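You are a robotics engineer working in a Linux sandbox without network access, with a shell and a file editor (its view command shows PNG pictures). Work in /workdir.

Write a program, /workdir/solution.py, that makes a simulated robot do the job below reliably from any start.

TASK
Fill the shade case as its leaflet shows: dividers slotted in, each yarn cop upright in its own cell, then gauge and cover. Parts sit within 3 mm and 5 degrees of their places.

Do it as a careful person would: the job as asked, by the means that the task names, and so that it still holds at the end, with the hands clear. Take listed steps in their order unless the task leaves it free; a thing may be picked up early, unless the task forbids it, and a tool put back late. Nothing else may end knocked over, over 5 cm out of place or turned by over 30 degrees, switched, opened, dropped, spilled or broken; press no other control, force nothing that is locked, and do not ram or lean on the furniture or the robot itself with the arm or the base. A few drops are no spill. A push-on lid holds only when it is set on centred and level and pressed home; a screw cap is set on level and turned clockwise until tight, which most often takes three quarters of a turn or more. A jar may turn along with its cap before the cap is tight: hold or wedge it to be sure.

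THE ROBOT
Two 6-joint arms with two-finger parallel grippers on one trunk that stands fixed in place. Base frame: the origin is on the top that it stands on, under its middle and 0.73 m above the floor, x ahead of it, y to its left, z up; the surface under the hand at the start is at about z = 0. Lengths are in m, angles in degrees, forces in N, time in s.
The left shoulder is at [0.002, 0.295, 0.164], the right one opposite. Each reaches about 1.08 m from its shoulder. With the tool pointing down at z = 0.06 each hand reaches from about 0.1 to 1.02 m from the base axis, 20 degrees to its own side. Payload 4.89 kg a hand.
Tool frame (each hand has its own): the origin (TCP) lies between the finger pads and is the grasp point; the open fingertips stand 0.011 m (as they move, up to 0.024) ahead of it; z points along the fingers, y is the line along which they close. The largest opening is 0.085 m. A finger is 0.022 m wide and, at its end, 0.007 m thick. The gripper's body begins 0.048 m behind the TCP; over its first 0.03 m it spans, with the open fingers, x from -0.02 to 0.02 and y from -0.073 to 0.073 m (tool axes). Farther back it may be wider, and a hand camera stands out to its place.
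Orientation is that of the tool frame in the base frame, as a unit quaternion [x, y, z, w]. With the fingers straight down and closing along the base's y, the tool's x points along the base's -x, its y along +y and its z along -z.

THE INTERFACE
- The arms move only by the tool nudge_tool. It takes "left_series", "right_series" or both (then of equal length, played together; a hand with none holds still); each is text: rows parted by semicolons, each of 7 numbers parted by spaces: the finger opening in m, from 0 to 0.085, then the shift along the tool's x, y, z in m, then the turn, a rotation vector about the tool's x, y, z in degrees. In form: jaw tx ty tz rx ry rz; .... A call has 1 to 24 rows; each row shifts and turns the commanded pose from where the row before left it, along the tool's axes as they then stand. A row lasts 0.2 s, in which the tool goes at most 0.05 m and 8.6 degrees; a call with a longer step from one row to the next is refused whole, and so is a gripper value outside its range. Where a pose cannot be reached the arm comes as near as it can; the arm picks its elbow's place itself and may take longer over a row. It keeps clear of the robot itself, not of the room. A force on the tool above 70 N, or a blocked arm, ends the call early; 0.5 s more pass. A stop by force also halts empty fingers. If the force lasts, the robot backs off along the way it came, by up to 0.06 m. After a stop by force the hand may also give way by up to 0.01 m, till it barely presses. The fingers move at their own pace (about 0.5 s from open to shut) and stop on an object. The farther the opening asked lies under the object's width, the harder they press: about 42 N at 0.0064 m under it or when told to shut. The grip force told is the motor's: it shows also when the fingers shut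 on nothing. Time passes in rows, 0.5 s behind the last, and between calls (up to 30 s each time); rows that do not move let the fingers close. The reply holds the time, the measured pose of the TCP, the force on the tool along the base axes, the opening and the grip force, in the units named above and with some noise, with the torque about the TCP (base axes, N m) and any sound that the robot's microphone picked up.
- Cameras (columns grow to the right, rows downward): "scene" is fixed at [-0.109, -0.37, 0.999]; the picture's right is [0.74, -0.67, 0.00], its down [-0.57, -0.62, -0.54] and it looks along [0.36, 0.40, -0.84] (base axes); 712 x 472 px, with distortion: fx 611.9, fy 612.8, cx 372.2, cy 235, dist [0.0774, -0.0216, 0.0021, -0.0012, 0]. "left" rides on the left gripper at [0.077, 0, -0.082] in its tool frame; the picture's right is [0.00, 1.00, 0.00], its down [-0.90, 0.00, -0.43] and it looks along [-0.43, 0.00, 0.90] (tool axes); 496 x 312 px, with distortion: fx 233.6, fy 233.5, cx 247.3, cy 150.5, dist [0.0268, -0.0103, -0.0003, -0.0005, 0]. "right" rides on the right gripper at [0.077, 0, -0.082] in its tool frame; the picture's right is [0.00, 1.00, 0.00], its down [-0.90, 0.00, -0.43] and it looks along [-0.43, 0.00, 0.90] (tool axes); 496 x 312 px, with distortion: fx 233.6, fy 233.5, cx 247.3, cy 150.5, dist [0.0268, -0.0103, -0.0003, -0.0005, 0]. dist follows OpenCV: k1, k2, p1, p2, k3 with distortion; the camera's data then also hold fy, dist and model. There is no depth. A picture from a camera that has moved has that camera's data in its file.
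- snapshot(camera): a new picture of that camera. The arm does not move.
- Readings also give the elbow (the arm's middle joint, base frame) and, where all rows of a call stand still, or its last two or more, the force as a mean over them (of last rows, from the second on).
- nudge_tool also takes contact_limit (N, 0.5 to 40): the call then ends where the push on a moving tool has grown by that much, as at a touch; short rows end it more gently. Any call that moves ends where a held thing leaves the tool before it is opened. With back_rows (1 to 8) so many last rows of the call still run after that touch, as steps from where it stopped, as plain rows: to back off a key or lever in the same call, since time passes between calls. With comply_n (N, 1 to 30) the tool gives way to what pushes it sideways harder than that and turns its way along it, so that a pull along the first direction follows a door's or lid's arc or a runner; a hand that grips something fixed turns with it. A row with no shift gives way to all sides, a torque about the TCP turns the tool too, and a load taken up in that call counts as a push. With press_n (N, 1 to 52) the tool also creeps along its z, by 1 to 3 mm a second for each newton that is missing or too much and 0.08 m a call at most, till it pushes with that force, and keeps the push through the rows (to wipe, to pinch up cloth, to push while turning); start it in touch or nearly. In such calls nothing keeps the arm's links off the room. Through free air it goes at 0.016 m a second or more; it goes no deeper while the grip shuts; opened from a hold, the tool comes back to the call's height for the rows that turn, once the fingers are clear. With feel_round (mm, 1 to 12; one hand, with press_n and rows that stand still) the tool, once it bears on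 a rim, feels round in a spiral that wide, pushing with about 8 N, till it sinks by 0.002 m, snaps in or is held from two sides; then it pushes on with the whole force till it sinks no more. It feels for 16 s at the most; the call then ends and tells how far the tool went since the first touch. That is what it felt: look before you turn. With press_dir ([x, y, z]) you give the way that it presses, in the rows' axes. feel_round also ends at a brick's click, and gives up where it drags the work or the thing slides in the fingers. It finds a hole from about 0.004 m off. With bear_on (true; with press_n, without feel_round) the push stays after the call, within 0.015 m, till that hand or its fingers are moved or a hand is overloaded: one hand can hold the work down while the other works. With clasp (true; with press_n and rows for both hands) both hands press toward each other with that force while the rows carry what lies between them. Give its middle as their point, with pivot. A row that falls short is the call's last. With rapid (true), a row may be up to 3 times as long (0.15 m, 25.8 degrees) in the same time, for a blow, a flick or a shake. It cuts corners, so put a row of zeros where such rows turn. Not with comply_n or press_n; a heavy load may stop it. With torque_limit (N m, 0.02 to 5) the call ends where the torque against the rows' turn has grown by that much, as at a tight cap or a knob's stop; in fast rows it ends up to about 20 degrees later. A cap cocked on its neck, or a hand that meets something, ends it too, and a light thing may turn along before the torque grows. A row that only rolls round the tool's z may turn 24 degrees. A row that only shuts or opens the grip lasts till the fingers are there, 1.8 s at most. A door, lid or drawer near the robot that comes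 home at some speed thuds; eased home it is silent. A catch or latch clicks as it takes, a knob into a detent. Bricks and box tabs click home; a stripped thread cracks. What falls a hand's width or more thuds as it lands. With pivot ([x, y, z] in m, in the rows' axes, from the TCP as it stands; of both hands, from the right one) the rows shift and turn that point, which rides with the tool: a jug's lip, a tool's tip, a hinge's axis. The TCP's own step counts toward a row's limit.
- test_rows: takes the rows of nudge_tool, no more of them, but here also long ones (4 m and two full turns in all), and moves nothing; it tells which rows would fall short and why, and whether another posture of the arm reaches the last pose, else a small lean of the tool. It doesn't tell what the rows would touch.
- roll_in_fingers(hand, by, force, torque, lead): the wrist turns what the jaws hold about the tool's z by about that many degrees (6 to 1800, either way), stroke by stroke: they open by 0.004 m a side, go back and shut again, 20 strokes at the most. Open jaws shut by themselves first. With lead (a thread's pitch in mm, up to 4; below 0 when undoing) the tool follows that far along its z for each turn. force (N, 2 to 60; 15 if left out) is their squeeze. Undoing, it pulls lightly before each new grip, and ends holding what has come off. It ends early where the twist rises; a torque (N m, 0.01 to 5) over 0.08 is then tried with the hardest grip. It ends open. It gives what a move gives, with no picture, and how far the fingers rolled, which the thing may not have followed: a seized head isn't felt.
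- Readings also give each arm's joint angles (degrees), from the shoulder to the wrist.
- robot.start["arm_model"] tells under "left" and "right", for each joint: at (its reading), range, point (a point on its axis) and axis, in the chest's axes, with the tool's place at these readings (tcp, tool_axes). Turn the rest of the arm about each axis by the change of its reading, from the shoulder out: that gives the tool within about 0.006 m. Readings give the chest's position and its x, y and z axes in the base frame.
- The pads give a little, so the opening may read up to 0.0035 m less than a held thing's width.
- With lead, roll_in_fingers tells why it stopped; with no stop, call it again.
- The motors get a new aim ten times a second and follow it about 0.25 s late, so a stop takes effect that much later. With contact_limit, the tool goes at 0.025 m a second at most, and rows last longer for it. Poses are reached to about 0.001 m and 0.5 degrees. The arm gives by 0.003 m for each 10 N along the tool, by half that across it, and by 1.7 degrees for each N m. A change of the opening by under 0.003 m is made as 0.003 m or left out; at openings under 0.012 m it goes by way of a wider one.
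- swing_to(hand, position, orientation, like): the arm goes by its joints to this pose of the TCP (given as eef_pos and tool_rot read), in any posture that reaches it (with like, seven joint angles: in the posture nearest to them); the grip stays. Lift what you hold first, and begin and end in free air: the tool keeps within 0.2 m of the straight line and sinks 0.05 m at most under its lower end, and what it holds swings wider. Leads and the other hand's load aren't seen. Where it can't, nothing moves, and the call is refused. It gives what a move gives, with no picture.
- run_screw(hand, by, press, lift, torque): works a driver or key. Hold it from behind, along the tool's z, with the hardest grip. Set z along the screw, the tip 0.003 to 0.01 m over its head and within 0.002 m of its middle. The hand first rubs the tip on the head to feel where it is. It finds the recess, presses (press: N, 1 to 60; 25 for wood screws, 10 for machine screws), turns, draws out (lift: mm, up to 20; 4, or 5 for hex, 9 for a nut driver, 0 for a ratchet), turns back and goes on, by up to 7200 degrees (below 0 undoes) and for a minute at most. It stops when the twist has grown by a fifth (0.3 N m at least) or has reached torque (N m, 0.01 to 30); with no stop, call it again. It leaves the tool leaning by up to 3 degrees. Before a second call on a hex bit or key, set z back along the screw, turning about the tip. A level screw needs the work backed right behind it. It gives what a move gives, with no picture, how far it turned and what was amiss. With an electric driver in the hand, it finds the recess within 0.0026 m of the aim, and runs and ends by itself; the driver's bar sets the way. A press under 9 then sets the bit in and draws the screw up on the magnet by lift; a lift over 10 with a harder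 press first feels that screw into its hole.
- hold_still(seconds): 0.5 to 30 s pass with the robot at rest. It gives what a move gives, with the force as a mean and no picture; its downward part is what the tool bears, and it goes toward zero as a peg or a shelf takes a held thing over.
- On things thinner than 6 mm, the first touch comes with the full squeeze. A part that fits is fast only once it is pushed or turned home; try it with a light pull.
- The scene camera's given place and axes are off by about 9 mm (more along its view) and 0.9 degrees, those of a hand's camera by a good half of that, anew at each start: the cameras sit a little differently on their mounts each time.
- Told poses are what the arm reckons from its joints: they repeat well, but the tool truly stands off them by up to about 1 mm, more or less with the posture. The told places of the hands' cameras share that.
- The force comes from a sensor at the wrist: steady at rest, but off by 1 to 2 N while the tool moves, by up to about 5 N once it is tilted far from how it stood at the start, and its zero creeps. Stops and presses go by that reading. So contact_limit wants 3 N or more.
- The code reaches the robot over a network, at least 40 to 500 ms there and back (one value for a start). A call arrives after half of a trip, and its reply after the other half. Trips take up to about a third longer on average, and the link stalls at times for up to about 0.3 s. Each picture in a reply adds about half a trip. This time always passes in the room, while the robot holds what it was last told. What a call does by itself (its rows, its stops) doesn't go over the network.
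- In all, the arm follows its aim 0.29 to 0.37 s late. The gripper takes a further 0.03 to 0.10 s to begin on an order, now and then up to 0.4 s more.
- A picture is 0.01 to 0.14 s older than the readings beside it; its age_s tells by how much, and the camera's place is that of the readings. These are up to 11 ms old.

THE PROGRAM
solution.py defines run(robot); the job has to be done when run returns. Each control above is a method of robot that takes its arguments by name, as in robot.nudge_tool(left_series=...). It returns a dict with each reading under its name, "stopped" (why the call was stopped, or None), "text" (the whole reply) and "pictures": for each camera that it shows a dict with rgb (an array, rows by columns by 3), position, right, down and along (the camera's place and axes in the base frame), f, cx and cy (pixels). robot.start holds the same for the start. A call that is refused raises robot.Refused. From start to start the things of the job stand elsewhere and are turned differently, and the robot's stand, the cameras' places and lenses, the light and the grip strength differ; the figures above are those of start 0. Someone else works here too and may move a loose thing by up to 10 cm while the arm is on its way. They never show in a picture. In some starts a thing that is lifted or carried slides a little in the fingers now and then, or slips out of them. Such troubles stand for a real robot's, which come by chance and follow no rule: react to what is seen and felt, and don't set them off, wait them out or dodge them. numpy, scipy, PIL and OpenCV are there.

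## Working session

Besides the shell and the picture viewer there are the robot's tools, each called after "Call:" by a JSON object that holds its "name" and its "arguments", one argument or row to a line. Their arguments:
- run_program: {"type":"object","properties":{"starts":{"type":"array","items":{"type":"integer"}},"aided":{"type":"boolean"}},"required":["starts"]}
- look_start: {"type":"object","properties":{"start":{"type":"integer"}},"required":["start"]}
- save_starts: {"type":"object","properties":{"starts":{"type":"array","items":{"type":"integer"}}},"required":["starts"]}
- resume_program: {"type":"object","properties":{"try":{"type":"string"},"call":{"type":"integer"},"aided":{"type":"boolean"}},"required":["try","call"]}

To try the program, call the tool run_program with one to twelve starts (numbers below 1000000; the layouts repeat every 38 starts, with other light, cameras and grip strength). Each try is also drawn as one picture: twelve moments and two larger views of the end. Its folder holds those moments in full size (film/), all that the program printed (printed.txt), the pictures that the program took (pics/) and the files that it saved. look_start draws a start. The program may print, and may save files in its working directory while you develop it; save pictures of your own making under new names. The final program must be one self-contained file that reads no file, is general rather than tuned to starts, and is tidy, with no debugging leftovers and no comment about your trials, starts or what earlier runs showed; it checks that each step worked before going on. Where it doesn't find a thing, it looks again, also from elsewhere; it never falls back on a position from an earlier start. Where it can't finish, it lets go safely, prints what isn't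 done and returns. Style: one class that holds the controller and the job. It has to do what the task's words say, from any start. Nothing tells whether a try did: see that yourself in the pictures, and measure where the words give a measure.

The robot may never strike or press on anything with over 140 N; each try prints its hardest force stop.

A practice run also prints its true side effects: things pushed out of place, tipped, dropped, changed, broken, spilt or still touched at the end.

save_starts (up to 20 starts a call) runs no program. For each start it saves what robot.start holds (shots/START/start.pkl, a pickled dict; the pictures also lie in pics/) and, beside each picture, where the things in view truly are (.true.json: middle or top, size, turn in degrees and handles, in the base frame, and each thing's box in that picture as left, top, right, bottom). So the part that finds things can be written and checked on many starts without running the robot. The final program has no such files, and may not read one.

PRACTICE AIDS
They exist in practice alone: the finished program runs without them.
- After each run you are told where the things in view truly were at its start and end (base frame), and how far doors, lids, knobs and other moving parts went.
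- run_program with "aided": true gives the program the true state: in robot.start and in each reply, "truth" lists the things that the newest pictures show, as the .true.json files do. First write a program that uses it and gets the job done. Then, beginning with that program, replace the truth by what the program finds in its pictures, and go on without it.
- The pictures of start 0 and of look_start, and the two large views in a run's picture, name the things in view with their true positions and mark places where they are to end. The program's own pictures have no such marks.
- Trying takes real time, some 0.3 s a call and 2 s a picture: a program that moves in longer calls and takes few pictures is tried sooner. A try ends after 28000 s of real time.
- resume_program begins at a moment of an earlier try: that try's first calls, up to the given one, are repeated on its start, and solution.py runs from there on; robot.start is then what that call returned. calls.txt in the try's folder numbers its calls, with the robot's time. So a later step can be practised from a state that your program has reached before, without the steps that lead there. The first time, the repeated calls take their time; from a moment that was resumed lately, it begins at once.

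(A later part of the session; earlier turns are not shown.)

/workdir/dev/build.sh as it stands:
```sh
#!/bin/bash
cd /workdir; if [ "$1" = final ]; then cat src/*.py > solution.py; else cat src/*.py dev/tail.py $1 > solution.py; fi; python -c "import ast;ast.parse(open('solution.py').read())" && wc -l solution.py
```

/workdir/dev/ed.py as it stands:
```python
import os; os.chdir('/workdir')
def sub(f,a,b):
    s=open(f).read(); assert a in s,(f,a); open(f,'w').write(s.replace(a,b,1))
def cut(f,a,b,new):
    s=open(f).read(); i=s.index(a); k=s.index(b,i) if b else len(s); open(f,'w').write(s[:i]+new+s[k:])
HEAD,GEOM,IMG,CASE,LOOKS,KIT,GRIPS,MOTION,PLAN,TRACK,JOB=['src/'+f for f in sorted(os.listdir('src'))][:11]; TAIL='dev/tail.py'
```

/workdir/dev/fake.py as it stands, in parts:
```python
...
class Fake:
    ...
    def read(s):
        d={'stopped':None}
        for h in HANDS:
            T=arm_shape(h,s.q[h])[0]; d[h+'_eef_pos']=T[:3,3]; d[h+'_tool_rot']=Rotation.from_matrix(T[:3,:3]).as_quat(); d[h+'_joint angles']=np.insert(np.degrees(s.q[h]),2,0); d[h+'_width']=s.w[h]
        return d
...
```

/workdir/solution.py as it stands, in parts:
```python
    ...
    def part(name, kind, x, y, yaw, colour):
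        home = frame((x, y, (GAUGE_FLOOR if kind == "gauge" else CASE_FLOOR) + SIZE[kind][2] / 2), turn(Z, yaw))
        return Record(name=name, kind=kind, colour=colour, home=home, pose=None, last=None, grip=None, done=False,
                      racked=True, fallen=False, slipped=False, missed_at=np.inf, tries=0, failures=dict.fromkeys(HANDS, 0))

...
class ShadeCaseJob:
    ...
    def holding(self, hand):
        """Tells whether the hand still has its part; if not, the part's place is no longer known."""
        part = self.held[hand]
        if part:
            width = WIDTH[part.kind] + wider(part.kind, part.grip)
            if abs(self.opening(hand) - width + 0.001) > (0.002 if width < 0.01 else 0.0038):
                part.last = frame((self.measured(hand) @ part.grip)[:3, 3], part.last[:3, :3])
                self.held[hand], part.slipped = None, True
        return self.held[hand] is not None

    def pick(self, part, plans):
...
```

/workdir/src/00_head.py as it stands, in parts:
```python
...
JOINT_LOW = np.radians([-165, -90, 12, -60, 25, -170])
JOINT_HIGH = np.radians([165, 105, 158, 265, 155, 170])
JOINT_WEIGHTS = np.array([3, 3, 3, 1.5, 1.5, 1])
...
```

Call:
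{"name": "run_program", "arguments": {
  "starts": [177,178,180,183,184,185],
  "aided": true
}}

```text
start 177: the program ran to its end; ended at 934 s after 527 calls; force stops 0; side effects: none; picture: runs/042_start177/film.png
truly, at the start (base frame, m): long divider middle [0.225, 0.32, 0.026], turned -90.0 degrees; long divider middle [0.275, 0.32, 0.026], turned -90.0 degrees; short divider middle [0.42, -0.12, 0.026], turned 0.0 degrees; short divider middle [0.42, -0.16, 0.026], turned 0.0 degrees; short divider middle [0.42, -0.2, 0.026], turned 0.0 degrees; red yarn cop middle [0.312, -0.27, 0.044], turned 86.0 degrees; pink yarn cop middle [0.201, -0.019, 0.044], turned -159.0 degrees; orange yarn cop middle [0.378, -0.273, 0.044], turned -38.0 degrees; yellow yarn cop middle [0.45, -0.444, 0.018], turned -178.0 degrees; teal yarn cop middle [0.25, -0.333, 0.044], turned -139.0 degrees; blue yarn cop middle [0.222, -0.447, 0.018], turned 2.0 degrees; purple yarn cop middle [0.37, -0.36, 0.044], turned -155.0 degrees; white yarn cop middle [0.511, -0.359, 0.044], turned 169.0 degrees; grey yarn cop middle [0.508, -0.038, 0.044], turned 131.0 degrees; brown yarn cop middle [0.231, -0.185, 0.044], turned 176.0 degrees; black yarn cop middle [0.546, -0.214, 0.044], turned -140.0 degrees
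truly, at the end (base frame, m): long divider middle [0.331, 0.04, 0.032], turned -90.0 degrees; long divider middle [0.381, 0.04, 0.032], turned -90.0 degrees; short divider middle [0.355, -0.01, 0.032], turned 0.0 degrees; short divider middle [0.356, 0.04, 0.032], turned 0.0 degrees; short divider middle [0.356, 0.09, 0.032], turned 0.0 degrees; red yarn cop middle [0.312, -0.27, 0.044], turned 86.0 degrees; pink yarn cop middle [0.201, -0.019, 0.044], turned -159.0 degrees; orange yarn cop middle [0.378, -0.273, 0.044], turned -38.0 degrees; yellow yarn cop middle [0.45, -0.444, 0.018], turned -178.0 degrees; green yarn cop middle [0.129, -0.299, 0.018], turned 93.0 degrees; teal yarn cop middle [0.25, -0.333, 0.044], turned -139.0 degrees; blue yarn cop middle [0.222, -0.447, 0.018], turned 2.0 degrees; purple yarn cop middle [0.37, -0.36, 0.044], turned -155.0 degrees; white yarn cop middle [0.511, -0.359, 0.044], turned 169.0 degrees; grey yarn cop middle [0.508, -0.038, 0.044], turned 131.0 degrees; brown yarn cop middle [0.231, -0.185, 0.044], turned 176.0 degrees
The case is filled and covered.

start 178: the program ran to its end; ended at 1008 s after 471 calls; force stops 0; side effects: none; picture: runs/042_start178/film.png
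truly, at the start (base frame, m): long divider middle [0.225, 0.32, 0.026], turned -90.0 degrees; long divider middle [0.275, 0.32, 0.026], turned -90.0 degrees; short divider middle [0.42, -0.12, 0.026], turned 0.0 degrees; short divider middle [0.42, -0.16, 0.026], turned 0.0 degrees; short divider middle [0.42, -0.2, 0.026], turned 0.0 degrees; red yarn cop middle [0.318, -0.289, 0.044], turned -144.0 degrees; pink yarn cop middle [0.209, 0.078, 0.044], turned 151.0 degrees; orange yarn cop middle [0.135, -0.296, 0.018], turned -90.0 degrees; yellow yarn cop middle [0.414, -0.243, 0.044], turned 79.0 degrees; green yarn cop middle [0.235, -0.203, 0.044], turned 145.0 degrees; teal yarn cop middle [0.203, 0.003, 0.044], turned -171.0 degrees; blue yarn cop middle [0.217, -0.444, 0.018], turned -179.0 degrees; purple yarn cop middle [0.253, -0.269, 0.044], turned 167.0 degrees; white yarn cop middle [0.358, -0.449, 0.018], turned 177.0 degrees; grey yarn cop middle [0.514, 0.097, 0.044], turned 156.0 degrees; brown yarn cop middle [0.52, -0.345, 0.044], turned 104.0 degrees
truly, at the end (base frame, m): long divider middle [0.331, 0.039, 0.032], turned -90.0 degrees; long divider middle [0.381, 0.039, 0.032], turned -90.0 degrees; short divider middle [0.355, 0.09, 0.032], turned 0.0 degrees; short divider middle [0.356, -0.011, 0.032], turned 0.0 degrees; short divider middle [0.355, 0.039, 0.032], turned 0.0 degrees; red yarn cop middle [0.318, -0.289, 0.044], turned -144.0 degrees; pink yarn cop middle [0.209, 0.078, 0.044], turned 151.0 degrees; orange yarn cop middle [0.135, -0.296, 0.018], turned -90.0 degrees; yellow yarn cop middle [0.414, -0.243, 0.044], turned 79.0 degrees; green yarn cop middle [0.235, -0.203, 0.044], turned 145.0 degrees; teal yarn cop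 middle [0.203, 0.003, 0.044], turned -171.0 degrees; blue yarn cop middle [0.217, -0.444, 0.018], turned -179.0 degrees; purple yarn cop middle [0.253, -0.269, 0.044], turned 167.0 degrees; white yarn cop middle [0.358, -0.449, 0.018], turned 177.0 degrees; grey yarn cop middle [0.514, 0.097, 0.044], turned 156.0 degrees; brown yarn cop middle [0.52, -0.345, 0.044], turned 104.0 degrees
The case is filled and covered.

start 180: the program ran to its end; ended at 835 s after 432 calls; force stops 0; side effects: none; picture: runs/042_start180/film.png
truly, at the start (base frame, m): long divider middle [0.225, 0.32, 0.026], turned -90.0 degrees; long divider middle [0.275, 0.32, 0.026], turned -90.0 degrees; short divider middle [0.42, -0.12, 0.026], turned 0.0 degrees; short divider middle [0.42, -0.16, 0.026], turned 0.0 degrees; short divider middle [0.42, -0.2, 0.026], turned 0.0 degrees; red yarn cop middle [0.304, -0.324, 0.044], turned 43.0 degrees; pink yarn cop middle [0.227, -0.26, 0.044], turned 7.0 degrees; orange yarn cop middle [0.194, 0.085, 0.044], turned 156.0 degrees; yellow yarn cop middle [0.333, -0.25, 0.044], turned -41.0 degrees; green yarn cop middle [0.213, -0.386, 0.044], turned 5.0 degrees; teal yarn cop middle [0.122, -0.175, 0.018], turned 86.0 degrees; blue yarn cop middle [0.19, -0.023, 0.044], turned -141.0 degrees; purple yarn cop middle [0.496, -0.038, 0.044], turned -150.0 degrees; white yarn cop middle [0.534, -0.24, 0.044], turned 99.0 degrees; grey yarn cop middle [0.491, -0.337, 0.044], turned -137.0 degrees; brown yarn cop middle [0.329, -0.446, 0.018], turned 1.0 degrees
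truly, at the end (base frame, m): long divider middle [0.329, 0.041, 0.032], turned -90.0 degrees; long divider middle [0.379, 0.041, 0.032], turned -90.0 degrees; short divider middle [0.354, 0.091, 0.032], turned 0.0 degrees; short divider middle [0.354, 0.041, 0.032], turned 0.0 degrees; short divider middle [0.354, -0.009, 0.032], turned 0.0 degrees; red yarn cop middle [0.304, -0.324, 0.044], turned 42.0 degrees; pink yarn cop middle [0.227, -0.26, 0.044], turned 7.0 degrees; orange yarn cop middle [0.194, 0.085, 0.044], turned 156.0 degrees; yellow yarn cop middle [0.333, -0.25, 0.044], turned -41.0 degrees; green yarn cop middle [0.213, -0.386, 0.044], turned 5.0 degrees; teal yarn cop middle [0.122, -0.175, 0.018], turned 86.0 degrees; blue yarn cop middle [0.19, -0.023, 0.044], turned -141.0 degrees; purple yarn cop middle [0.496, -0.038, 0.044], turned -150.0 degrees; white yarn cop middle [0.534, -0.24, 0.044], turned 99.0 degrees; grey yarn cop middle [0.491, -0.337, 0.044], turned -137.0 degrees; brown yarn cop middle [0.329, -0.446, 0.018], turned 1.0 degrees
The case is filled and covered.

start 183: the program ran to its end; ended at 931 s after 466 calls; force stops 0; side effects: none; picture: runs/042_start183/film.png
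truly, at the start (base frame, m): long divider middle [0.225, 0.32, 0.026], turned -90.0 degrees; long divider middle [0.275, 0.32, 0.026], turned -90.0 degrees; short divider middle [0.42, -0.12, 0.026], turned 0.0 degrees; short divider middle [0.42, -0.16, 0.026], turned 0.0 degrees; short divider middle [0.42, -0.2, 0.026], turned 0.0 degrees; red yarn cop middle [0.536, -0.312, 0.044], turned 161.0 degrees; pink yarn cop middle [0.193, -0.044, 0.044], turned 84.0 degrees; orange yarn cop middle [0.305, -0.455, 0.018], turned 180.0 degrees; yellow yarn cop middle [0.307, -0.196, 0.044], turned -141.0 degrees; green yarn cop middle [0.199, -0.383, 0.044], turned -144.0 degrees; teal yarn cop middle [0.533, -0.219, 0.044], turned -150.0 degrees; blue yarn cop middle [0.188, -0.192, 0.044], turned -92.0 degrees; purple yarn cop middle [0.374, -0.28, 0.044], turned 75.0 degrees; white yarn cop middle [0.434, -0.311, 0.044], turned -21.0 degrees; grey yarn cop middle [0.297, -0.283, 0.044], turned 106.0 degrees; brown yarn cop middle [0.372, -0.385, 0.044], turned -168.0 degrees
truly, at the end (base frame, m): long divider middle [0.33, 0.04, 0.032], turned -90.0 degrees; long divider middle [0.38, 0.04, 0.032], turned -90.0 degrees; short divider middle [0.355, 0.04, 0.032], turned 0.0 degrees; short divider middle [0.355, 0.09, 0.032], turned 0.0 degrees; short divider middle [0.355, -0.01, 0.032], turned 1.0 degrees; red yarn cop middle [0.536, -0.312, 0.044], turned 161.0 degrees; pink yarn cop middle [0.193, -0.044, 0.044], turned 84.0 degrees; orange yarn cop middle [0.305, -0.455, 0.018], turned 180.0 degrees; yellow yarn cop middle [0.307, -0.196, 0.044], turned -141.0 degrees; green yarn cop middle [0.199, -0.383, 0.044], turned -144.0 degrees; teal yarn cop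 middle [0.533, -0.219, 0.044], turned -150.0 degrees; blue yarn cop middle [0.188, -0.192, 0.044], turned -92.0 degrees; purple yarn cop middle [0.374, -0.28, 0.044], turned 75.0 degrees; white yarn cop middle [0.434, -0.311, 0.044], turned -21.0 degrees; grey yarn cop middle [0.297, -0.283, 0.044], turned 106.0 degrees; brown yarn cop middle [0.372, -0.385, 0.044], turned -168.0 degrees
The case is filled and covered.

start 184: the program ran to its end; ended at 946 s after 467 calls; force stops 0; side effects: none; picture: runs/042_start184/film.png
truly, at the start (base frame, m): long divider middle [0.225, 0.32, 0.026], turned -90.0 degrees; long divider middle [0.275, 0.32, 0.026], turned -90.0 degrees; short divider middle [0.42, -0.12, 0.026], turned 0.0 degrees; short divider middle [0.42, -0.16, 0.026], turned 0.0 degrees; short divider middle [0.42, -0.2, 0.026], turned 0.0 degrees; red yarn cop middle [0.379, -0.36, 0.044], turned -46.0 degrees; pink yarn cop middle [0.5, -0.07, 0.044], turned 116.0 degrees; orange yarn cop middle [0.497, -0.341, 0.044], turned 17.0 degrees; yellow yarn cop middle [0.239, -0.283, 0.044], turned -165.0 degrees; green yarn cop middle [0.128, -0.317, 0.018], turned -89.0 degrees; teal yarn cop middle [0.492, -0.245, 0.044], turned 5.0 degrees; purple yarn cop middle [0.125, -0.1, 0.018], turned 92.0 degrees; white yarn cop middle [0.238, -0.362, 0.044], turned -22.0 degrees; grey yarn cop middle [0.35, -0.251, 0.044], turned -94.0 degrees; brown yarn cop middle [0.126, -0.228, 0.018], turned 93.0 degrees; black yarn cop middle [0.263, -0.194, 0.044], turned -139.0 degrees
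truly, at the end (base frame, m): long divider middle [0.329, 0.041, 0.032], turned -90.0 degrees; long divider middle [0.379, 0.04, 0.032], turned -90.0 degrees; short divider middle [0.354, 0.091, 0.032], turned 0.0 degrees; short divider middle [0.354, -0.01, 0.032], turned 0.0 degrees; short divider middle [0.354, 0.041, 0.032], turned 0.0 degrees; red yarn cop middle [0.379, -0.36, 0.044], turned -46.0 degrees; pink yarn cop middle [0.5, -0.07, 0.044], turned 115.0 degrees; orange yarn cop middle [0.497, -0.341, 0.044], turned 17.0 degrees; yellow yarn cop middle [0.239, -0.283, 0.044], turned -165.0 degrees; green yarn cop middle [0.128, -0.317, 0.018], turned -89.0 degrees; teal yarn cop middle [0.492, -0.245, 0.044], turned 5.0 degrees; blue yarn cop middle [0.2, 0.004, 0.044], turned -171.0 degrees; purple yarn cop middle [0.125, -0.1, 0.018], turned 92.0 degrees; white yarn cop middle [0.238, -0.362, 0.044], turned -22.0 degrees; grey yarn cop middle [0.35, -0.251, 0.044], turned -94.0 degrees; brown yarn cop middle [0.126, -0.228, 0.018], turned 93.0 degrees
The case is filled and covered.

start 185: the program ran to its end; ended at 879 s after 468 calls; force stops 0; side effects: none; picture: runs/042_start185/film.png
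truly, at the start (base frame, m): long divider middle [0.225, 0.32, 0.026], turned -90.0 degrees; long divider middle [0.275, 0.32, 0.026], turned -90.0 degrees; short divider middle [0.42, -0.12, 0.026], turned 0.0 degrees; short divider middle [0.42, -0.16, 0.026], turned 0.0 degrees; short divider middle [0.42, -0.2, 0.026], turned 0.0 degrees; red yarn cop middle [0.262, -0.35, 0.044], turned -15.0 degrees; pink yarn cop middle [0.187, -0.325, 0.044], turned 116.0 degrees; orange yarn cop middle [0.129, -0.268, 0.018], turned -90.0 degrees; yellow yarn cop middle [0.508, -0.363, 0.044], turned 8.0 degrees; green yarn cop middle [0.52, -0.265, 0.044], turned 38.0 degrees; teal yarn cop middle [0.336, -0.297, 0.044], turned 73.0 degrees; blue yarn cop middle [0.258, -0.24, 0.044], turned 69.0 degrees; purple yarn cop middle [0.198, 0.03, 0.044], turned 24.0 degrees; white yarn cop middle [0.434, -0.339, 0.044], turned -90.0 degrees; grey yarn cop middle [0.442, -0.272, 0.044], turned 30.0 degrees; brown yarn cop middle [0.369, -0.437, 0.018], turned 180.0 degrees
truly, at the end (base frame, m): long divider middle [0.38, 0.04, 0.032], turned -90.0 degrees; long divider middle [0.33, 0.04, 0.032], turned -90.0 degrees; short divider middle [0.355, -0.01, 0.032], turned 0.0 degrees; short divider middle [0.355, 0.04, 0.032], turned 0.0 degrees; short divider middle [0.355, 0.09, 0.032], turned 0.0 degrees; red yarn cop middle [0.262, -0.35, 0.044], turned -15.0 degrees; pink yarn cop middle [0.187, -0.325, 0.044], turned 116.0 degrees; orange yarn cop middle [0.129, -0.268, 0.018], turned -90.0 degrees; yellow yarn cop middle [0.508, -0.363, 0.044], turned 8.0 degrees; green yarn cop middle [0.52, -0.265, 0.044], turned 38.0 degrees; teal yarn cop middle [0.336, -0.297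, 0.044], turned 73.0 degrees; blue yarn cop middle [0.258, -0.24, 0.044], turned 69.0 degrees; purple yarn cop middle [0.198, 0.03, 0.044], turned 24.0 degrees; white yarn cop middle [0.434, -0.339, 0.044], turned -90.0 degrees; grey yarn cop middle [0.442, -0.272, 0.044], turned 30.0 degrees; brown yarn cop middle [0.369, -0.437, 0.018], turned 180.0 degrees
The case is filled and covered.
```

```bash
cd /workdir/dev; for s in 177 178 180 183 184 185; do echo == $s; grep 'HOME\|FALLEN\|verify.*\(gauge\|cover\)\|verify.*False\|END\|HANDOVER\|travel failed\|REFUSED' ../runs/042_start$s/log.txt | cut -c1-130 | head -30; done; grep -h 'SHORT.*travel<look' ../runs/04*/log.txt | cut -c1-200
```

```text
== 177
[152 287s] HOME front long divider True sh1.00/68 err[0.6 0.3 1.2] tilt0/0
   verify v36 left short divider False sh0.99/112 [-0.4  0.3 19.1] err[ 0.4 -0.5  1.3] tilt10/10
[204 385s] HOME left short divider False sh0.99/112 err[  0.8  -0.8 -17.8] tilt10/0
[365 645s] HOME right short divider True sh0.93/56 err[-0.6 -0.8  1.2] tilt0/0
   verify v55 gauge False sh0.84/92 [ 1.9 -4.2  8.3] 
[400 711s] HOME gauge False sh0.84/92 
   verify v58 gauge True sh0.88/48 [0.5 0.5 0.7] 
[461 808s] HOME cover False sh0.26/489 
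[479 839s] FALLEN v64-72 cover ['m0.59', 'm0.49'] [347.3  39.7  71.2]  cpu8
   verify v77 cover True sh0.82/180 [ 0.2 -0.4  0.8] 
[527 934s] END []
== 178
[255 543s] HOME middle short divider True sh0.93/56 err[ 0.2 -0.3  0.6] tilt0/0
   verify v42 right short divider False sh0.96/112 [-1.6 -0.6 19.4] err[-0.7 -0.9  0.1] tilt10/10
[286 611s] HOME right short divider False sh0.96/112 err[  0.9  -0.3 -19.4] tilt10/0
   verify v51 gauge True sh0.92/48 [ 0.5 -1.3  1. ] 
[381 799s] HOME gauge True sh0.92/48 
[405 854s] HOME cover False sh0.20/509 
[423 896s] FALLEN v57-65 cover ['m0.65', 'm0.57'] [346.6  40.1  70.7]  cpu8
   verify v70 cover True sh0.81/183 [ 1.1 -0.4  0.2] 
[471 1008s] END []
== 180
   verify v27 back long divider False sh0.92/136 [-0.4  5.4 16.3] err[-0.3  1.4 -0.1] tilt10/10
[97 222s] HOME back long divider False sh0.92/136 err[  0.1  -4.  -16.4] tilt10/0
[243 481s] HOME left short divider True sh0.93/56 err[ 1.3  1.1 -0.4] tilt0/0
   verify v51 gauge True sh0.88/48 [-0.1  0.2 -0.3] 
[395 752s] HOME gauge True sh0.88/48 
   verify v57 cover True sh0.92/178 [-0.7  1.  -0. ] 
[419 795s] HOME cover True sh0.92/178 
[432 835s] END []
== 183
[202 405s] HOME left short divider True sh0.93/56 err[ 0.5  0.5 -1. ] tilt0/0
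[250 505s] HOME middle short divider True sh0.93/56 err[-0.6  0.5 -1. ] tilt0/0
   verify v48 gauge True sh0.81/96 [ 1.3 -0.2  2.1] 
[354 699s] HOME gauge True sh0.81/96 
[376 738s] HOME cover False sh0.31/488 
[394 771s] FALLEN v54-62 cover ['m0.59', 'm0.39'] [346.6  40.3  69. ]  cpu8
[434 859s] FALLEN v66-74 cover ['m0.60', 'm0.39'] [414.8 340.5  68.1]  cpu7
   verify v77 cover True sh0.84/177 [ 0.1  0.1 -0. ] 
[466 931s] END []
== 184
   verify v30 front long divider False sh0.96/136 [-0.7 -0.2 16.4] err[ 0.3  0.  -0.5] tilt8/8
[150 336s] HOME front long divider False sh0.96/136 err[  1.    0.2 -16.9] tilt8/0
[252 526s] HOME left short divider True sh0.93/56 err[ 1.  -0.8  0.1] tilt0/0
   verify v52 gauge False sh0.82/92 [ 0.5 -2.   9.2] 
[392 797s] HOME gauge False sh0.82/92 
   verify v55 gauge True sh0.90/48 [-0.2  0.7  1.6] 
   verify v61 cover True sh0.80/187 [-0.2 -0.5 -0. ] 
[458 920s] HOME cover True sh0.80/187 
[467 946s] END []
== 185
   verify v39 right short divider False sh0.97/112 [-0.1 -0.3 19.4] err[-0.1 -0.4  0.4] tilt9/9
[307 580s] HOME right short divider False sh0.97/112 err[ -0.   -0.1 -19. ] tilt9/0
   verify v49 gauge False sh0.68/92 [ 1.3 -1.3  8.7] 
[393 734s] HOME gauge False sh0.68/92 
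   verify v52 gauge True sh0.89/47 [0.4 0.4 0.4] 
   verify v58 cover True sh0.85/172 [0.3 0.6 0. ] 
[456 842s] HOME cover True sh0.85/172 
[468 879s] END []
   SHORT send<travel<look<<genexpr>  left [-11.4  -6.8   4.2] q [  74.   26.  101.  114.  146. -113.] F [0.9, 0.3, -3.8]
   SHORT travel<look<<genexpr><looks  left [ 62.  -48.   11.3] q [  72.   20.  134.  180.  148. -124.] F [-0.4, -1.7, 1.0]
   SHORT travel<look<<genexpr><looks  left [ 52.2 -44.3   9.1] q [  72.   20.  134.  180.  148. -124.] F [-0.2, -1.6, 0.4]
   SHORT travel<look<<genexpr><looks  left [ -3.6  -3.5 -66. ] q [  72.   10.  126.  152.  146. -126.] F [0.9, -1.5, 0.8]
   SHORT travel<look<<genexpr><looks  left [ -2.2   6.3 -66.2] q [  72.   11.  126.  152.  146. -126.] F [1.0, -1.3, 0.6]
   SHORT travel<look<<genexpr><looks  left [ -98.   286.6 -347. ] q [  47.   -5.   91.   87.  148. -126.] F [-1.1, -0.6, 0.9]
```

```bash
cd /workdir; grep -H 'SHORT' runs/03[3-9]*/log.txt runs/04*/log.txt | grep -v 'held thing\|force on the tool' | sed 's/runs\///; s/\/log.txt//' | cut -c1-190; cat dev/t_plan.py | head -30
```

```text
033_start104:   SHORT straight<pick<advance<run  left [ -8.3  -0.5 -12.1] q [  63.   44.   78.  105.   59. -118.] F [0.1, -1.3, -1.7]
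033_start104:   SHORT straight<pick<advance<run  left [ -0.6  -3.4 -10.9] q [ 72.  35.  96. 144.  81.  74.] F [0.8, 0.8, 0.3]
034_start112:   SHORT straight<pick<advance<run  left [-10.4   0.1 -15.6] q [  63.   44.   77.  104.   59. -120.] F [-0.5, 0.0, 1.9]
034_start112:   SHORT straight<pick<advance<run  left [-0.6 -2.8 -9.4] q [  72.   35.   97.  144.   81. -106.] F [-0.9, 0.4, 1.3]
034_start113:   SHORT set_jaw<pick<advance<run  left [ -0.4   6.4 -13.6] q [44. 43. 71. 94. 85. 44.] F [-3.2, -9.9, 29.9]
034_start113:   SHORT straight<pick<advance<run  left [  0.   -4.2 -10.6] q [ 68.  55.  60. 134.  81. -24.] F [0.8, 0.5, 0.2]
034_start117:   SHORT straight<pick<advance<run  left [  0.4  -6.2 -18.6] q [ 69.  53.  63. 135.  82. -22.] F [-0.7, 0.8, 0.2]
034_start119:   SHORT travel<go<carry<put  left [ 237.9 -238.9 -592.2] q [ 45. -30.  48.  51.  93.   1.] F [-0.5, 0.5, 0.8]
035_start113:   SHORT straight<pick<advance<run  left [ -0.7  -3.9 -11.5] q [ 69.  55.  61. 134.  82. -24.] F [0.5, 0.0, 0.3]
035_start131:   SHORT travel<look<<genexpr><looks  left [-183.3  101.2  -28.7] q [  52.   20.  111.  144.  146. -142.] F [-0.5, 0.8, 0.0]
035_start132:   SHORT travel<look<<genexpr><looks  left [-10.2  -6.9   4.4] q [  74.   26.  101.  114.  146. -112.] F [-0.2, -0.4, 0.6]
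035_start132:   SHORT travel<look<<genexpr><looks  left [-11.8  -6.3   4.6] q [  74.   26.  100.  114.  146. -113.] F [-0.1, 0.1, 1.0]
036_start133:   SHORT travel<look<<genexpr><looks  left [-10.5  -1.7   2.5] q [  70.   14.  119.  127.  146. -121.] F [0.0, -3.7, 0.0]
036_start142:   SHORT straight<pick<advance<run  left [ -8.6  -0.8 -13.5] q [  63.   44.   78.  105.   58. -119.] F [-0.1, -1.0, -0.1]
037_start139:   SHORT straight<pick<advance<run  left [-11.1  -1.  -13.6] q [ 63.  44.  76. 105.  59.  62.] F [-0.9, -0.1, -1.9]
037_start139:   SHORT straight<pick<advance<run  left [  0.2  -5.1 -13.1] q [ 69.  54.  62. 135.  84. 163.] F [-1.7, -0.8, 0.3]
037_start140:   SHORT straight<pick<advance<run  left [ -7.1   0.1 -18. ] q [ 67.  41.  78. 111.  72.  66.] F [2.7, 0.1, -0.2]
037_start140:   SHORT travel<look<<genexpr><looks  left [-11.3  -6.4   4.1] q [  74.   26.  100.  114.  146. -112.] F [0.6, 1.1, -2.6]
037_start141:   SHORT straight<pick<advance<run  left [ 6.7 -1.8 -8.2] q [ 87.  40.  98. 157. 123.  82.] F [0.3, -2.2, 3.1]
037_start141:   SHORT straight<pick<advance<run  left [ -6.2   0.3 -16.7] q [ 68.  39.  81. 112.  72.  63.] F [-0.3, -0.1, 0.9]
037_start143:   SHORT travel<look<<genexpr><looks  left [-11.4  -7.7   4.7] q [  74.   26.  100.  114.  146. -112.] F [2.2, 0.5, 2.2]
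037_start149:   SHORT travel<look<<genexpr><looks  left [-11.4  -6.5   4.1] q [  74.   26.  100.  114.  146. -113.] F [-1.5, 0.7, -5.0]
037_start150:   SHORT straight<pick<advance<run  left [ -9.3  -0.5 -12.6] q [  63.   44.   77.  104.   59. -120.] F [1.5, -1.4, 2.6]
037_start150:   SHORT straight<pick<advance<run  left [ -1.   -3.  -11.2] q [ 72.  35.  97. 145.  81.  74.] F [0.1, 0.2, 0.6]
037_start151:   SHORT straight<pick<advance<run  left [-0.2 -3.6 -8.6] q [ 68.  55.  61. 134.  82. -24.] F [-0.1, 0.5, 0.7]
040_start173:   SHORT send<travel<look<<genexpr>  left [-11.4  -6.8   4.2] q [  74.   26.  101.  114.  146. -113.] F [0.9, 0.3, -3.8]
041_start177:   SHORT travel<look<<genexpr><looks  left [ 62.  -48.   11.3] q [  72.   20.  134.  180.  148. -124.] F [-0.4, -1.7, 1.0]
041_start177:   SHORT travel<look<<genexpr><looks  left [ 52.2 -44.3   9.1] q [  72.   20.  134.  180.  148. -124.] F [-0.2, -1.6, 0.4]
041_start177:   SHORT travel<look<<genexpr><looks  left [ -3.6  -3.5 -66. ] q [  72.   10.  126.  152.  146. -126.] F [0.9, -1.5, 0.8]
041_start177:   SHORT travel<look<<genexpr><looks  left [ -2.2   6.3 -66.2] q [  72.   11.  126.  152.  146. -126.] F [1.0, -1.3, 0.6]
041_start178:   SHORT travel<look<<genexpr><looks  left [ -98.   286.6 -347. ] q [  47.   -5.   91.   87.  148. -126.] F [-1.1, -0.6, 0.9]
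from fake import *
t0=time.time(); from collections import Counter; cnt=Counter()
S={**pickle.load(open('/tmp/id0.pkl','rb')),**pickle.load(open('/tmp/id1.pkl','rb'))}
for n in eval(sys.argv[1]):
    if n not in S: continue
    r=Fake(); j=ShadeCaseJob(r); j.case,poses=S[n]; out=[]
    for p,q in zip(j.parts,poses): p.pose=q
    for p in j.parts:
        if p.pose is None: p.pose=j.case@p.home; p.done=True; continue
        seq=[]; p0=p.pose
        for k in range(4):
            p.last=p.pose; pls=j.plan(p)
            if not pls: seq.append('NONE'); break
            for i,pl in enumerate(pls):
                h=pl.hand; pose=p.pose@pl.turned; w=way_in(p.kind,pose,pose@inverse(pl.grip)); j.jaw[h]=TAKE[p.kind]
                ok=j.go(h,w[0],pl.rest)
                if ok: break
            if p.kind not in('cop','cover'): j.racks+=rack(p.kind,p.pose)
            r.q[h]=joints_for(h,w[-1]); r.w[h]=j.jaw[h]=WIDTH[p.kind]; j.state=r.read(); j.held[h]=p; p.grip=pl.grip; p.pose=None; j.rest[h]=None
            for i2,q in enumerate(j.plan_put(h,p,True)):
                t=q.target; w=way_out(p.kind,t,t@inverse(pl.grip)); ok2=j.go(h,w[0],q.rest)
                if ok2: break
            r.q[h]=joints_for(h,w[-1]); j.state=r.read(); j.held[h]=None; p.pose=t
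            lean=np.degrees(np.arctan2(pl.grip[0,2],-pl.grip[2,2]))
            seq.append(f"{h[0]}{q.to[0]}{lean:.0f}/{pl.cost:.1f}"+(f'#{i}'*(i>0) if ok else '!go')+(f'##{i2}'*(i2>0) if ok2 else '!put')); cnt[h[0]+q.to]+=1
            if q.to=='home': break
        s=' '.join(seq)
        if 'NONE' in s or '!' in s or '#' in s or len(seq)>2 or (p.kind in('gauge','cover') and pl.cost>3): out.append(f"{p.name.split()[0]}({p0[0,3]:.2f},{p0[1,3]:.2f},{'lie' if p0[2,2]<.5 else 'up'}) {s}")
        p.pose=j.case@p.home; p.done=True
    if out: print(n,r.rows,out,flush=True)
```

```bash
cd /workdir; nproc; ls /tmp/id0.pkl /tmp/id1.pkl; head -12 dev/off.py; cd dev; for r in '0,13' '13,26' '26,38'; do ./pd t_plan.py "range($r)" > /tmp/before_$r.txt 2>&1 & done; wait; cd ..; sed -i 's/JOINT_HIGH = np.radians(\[165, 105, 158, 265, 155, 170\])/JOINT_HIGH = np.radians([165, 105, 158, 265, 144, 170])/' src/00_head.py; dev/build.sh; cd dev; for r in '0,13' '13,26' '26,38'; do ./pd t_plan.py "range($r)" > /tmp/after_$r.txt 2>&1 & done; wait; cat /tmp/before_*.txt | cut -c1-260; echo; cat /tmp/after_*.txt | cut -c1-260
```

```text
2
/tmp/id0.pkl
/tmp/id1.pkl
import sys,glob,pickle,time,os; sys.path.insert(0,'/workdir/dev')
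src=''.join(open(f).read() for f in sorted(glob.glob('/workdir/src/*.py')))
open('/workdir/dev/g.py','w').write(src)
from g import *
from sv import tile
np.set_printoptions(suppress=True,precision=1,linewidth=200)
def surveys():
    for f in sorted(glob.glob('/workdir/runs/01[12]_start*/survey.pkl'),key=lambda f:int(f.split('start')[1].split('/')[0])):
        d=pickle.load(open(f,'rb')); d['views']=[Record(**v) for v in d['views']]; d['n']=int(f.split('start')[1].split('/')[0]); yield d
def prep(v):
    v.depth=free_sight(v,None); v.light=((cv2.cvtColor(v.rgb,cv2.COLOR_RGB2GRAY)/np.float32(255))**2.2).astype('f4')
    ref=np.median(v.rgb[v.depth>1],0); v.light/=np.float32((ref.mean()/255)**2.2*2.5); v.tones=tones(v,ref)
2222 solution.py
Counter({'rhome': 87, 'lhome': 8, 'rlay': 6, 'llay': 1}) 157.65740036964417
13 930 ['gauge(0.28,0.24,up) NONE']
Counter({'rhome': 99, 'lhome': 13, 'rlay': 11, 'llay': 2}) 170.50894141197205
Counter({'rhome': 87, 'lhome': 8, 'rlay': 4, 'llay': 4}) 162.2829110622406

Counter({'rhome': 87, 'lhome': 8, 'rlay': 6, 'llay': 1}) 148.1859278678894
13 930 ['gauge(0.28,0.24,up) NONE']
Counter({'rhome': 99, 'lhome': 13, 'rlay': 11, 'llay': 2}) 174.39864110946655
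Counter({'rhome': 87, 'lhome': 8, 'rlay': 4, 'llay': 4}) 153.1654908657074
```

```bash
cd /workdir; dev/build.sh final; awk 'length>130' solution.py | wc -l; python -m pyflakes solution.py 2>&1 | head; grep -n "open(\|pickle\|truth\|import " solution.py; head -5 runs/042_start177/calls.txt | cut -c1-250; grep -c . runs/042_start177/calls.txt; grep -i "left the\|thud" runs/040_start171/calls.txt | cut -c1-250 | head -5; ls runs/042_start177 | grep -v pkl
```

```text
2074 solution.py
0
python3.13: No module named pyflakes
2:from types import SimpleNamespace as Record
4:import cv2
5:import numpy as np
6:from scipy.ndimage import black_tophat, uniform_filter1d
7:from scipy.spatial.transform import Rotation
1 3.3 s nudge_tool
2 6.5 s nudge_tool
3 6.6 s snapshot
4 9.5 s nudge_tool
5 13.0 s nudge_tool
527
calls.txt
film
film.png
log.txt
pics
printed.txt
solution.py
```

```bash
cd /workdir; cat > /tmp/e.py <<'EOF'
from ed import *
sub(JOB, '''                self.held[hand], part.slipped = None, True
''', '''                self.held[hand], part.slipped = None, True
                print(f"Lost hold of the {part.name}.")
''')
EOF
dev/pd /tmp/e.py; dev/build.sh final; cp solution.py dev/final_043.py; python - <<'EOF'
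import ast,builtins,re
src=open('/workdir/solution.py').read(); t=ast.parse(src)
defs={n.name for n in ast.walk(t) if isinstance(n,(ast.FunctionDef,ast.ClassDef))}|{x.id for n in t.body if isinstance(n,ast.Assign) for tg in n.targets for x in ast.walk(tg) if isinstance(x,ast.Name)}
print('unused:',[d for d in defs if len(re.findall(r'\b'+d+r'\b',src))<2])
bound=defs|set(dir(builtins))|{n.id for n in ast.walk(t) if isinstance(n,ast.Name) and isinstance(n.ctx,ast.Store)}|{a.arg for n in ast.walk(t) if isinstance(n,ast.arguments) for a in n.args+n.kwonlyargs+[x for x in (n.vararg,n.kwarg) if x]}|{(a.asname or a.name) for n in ast.walk(t) if isinstance(n,(ast.Import,ast.ImportFrom)) for a in n.names}
print('undefined:',{n.id for n in ast.walk(t) if isinstance(n,ast.Name)}-bound)
EOF
```

```text
2075 solution.py
unused: ['__init__']
undefined: {'reason'}
```

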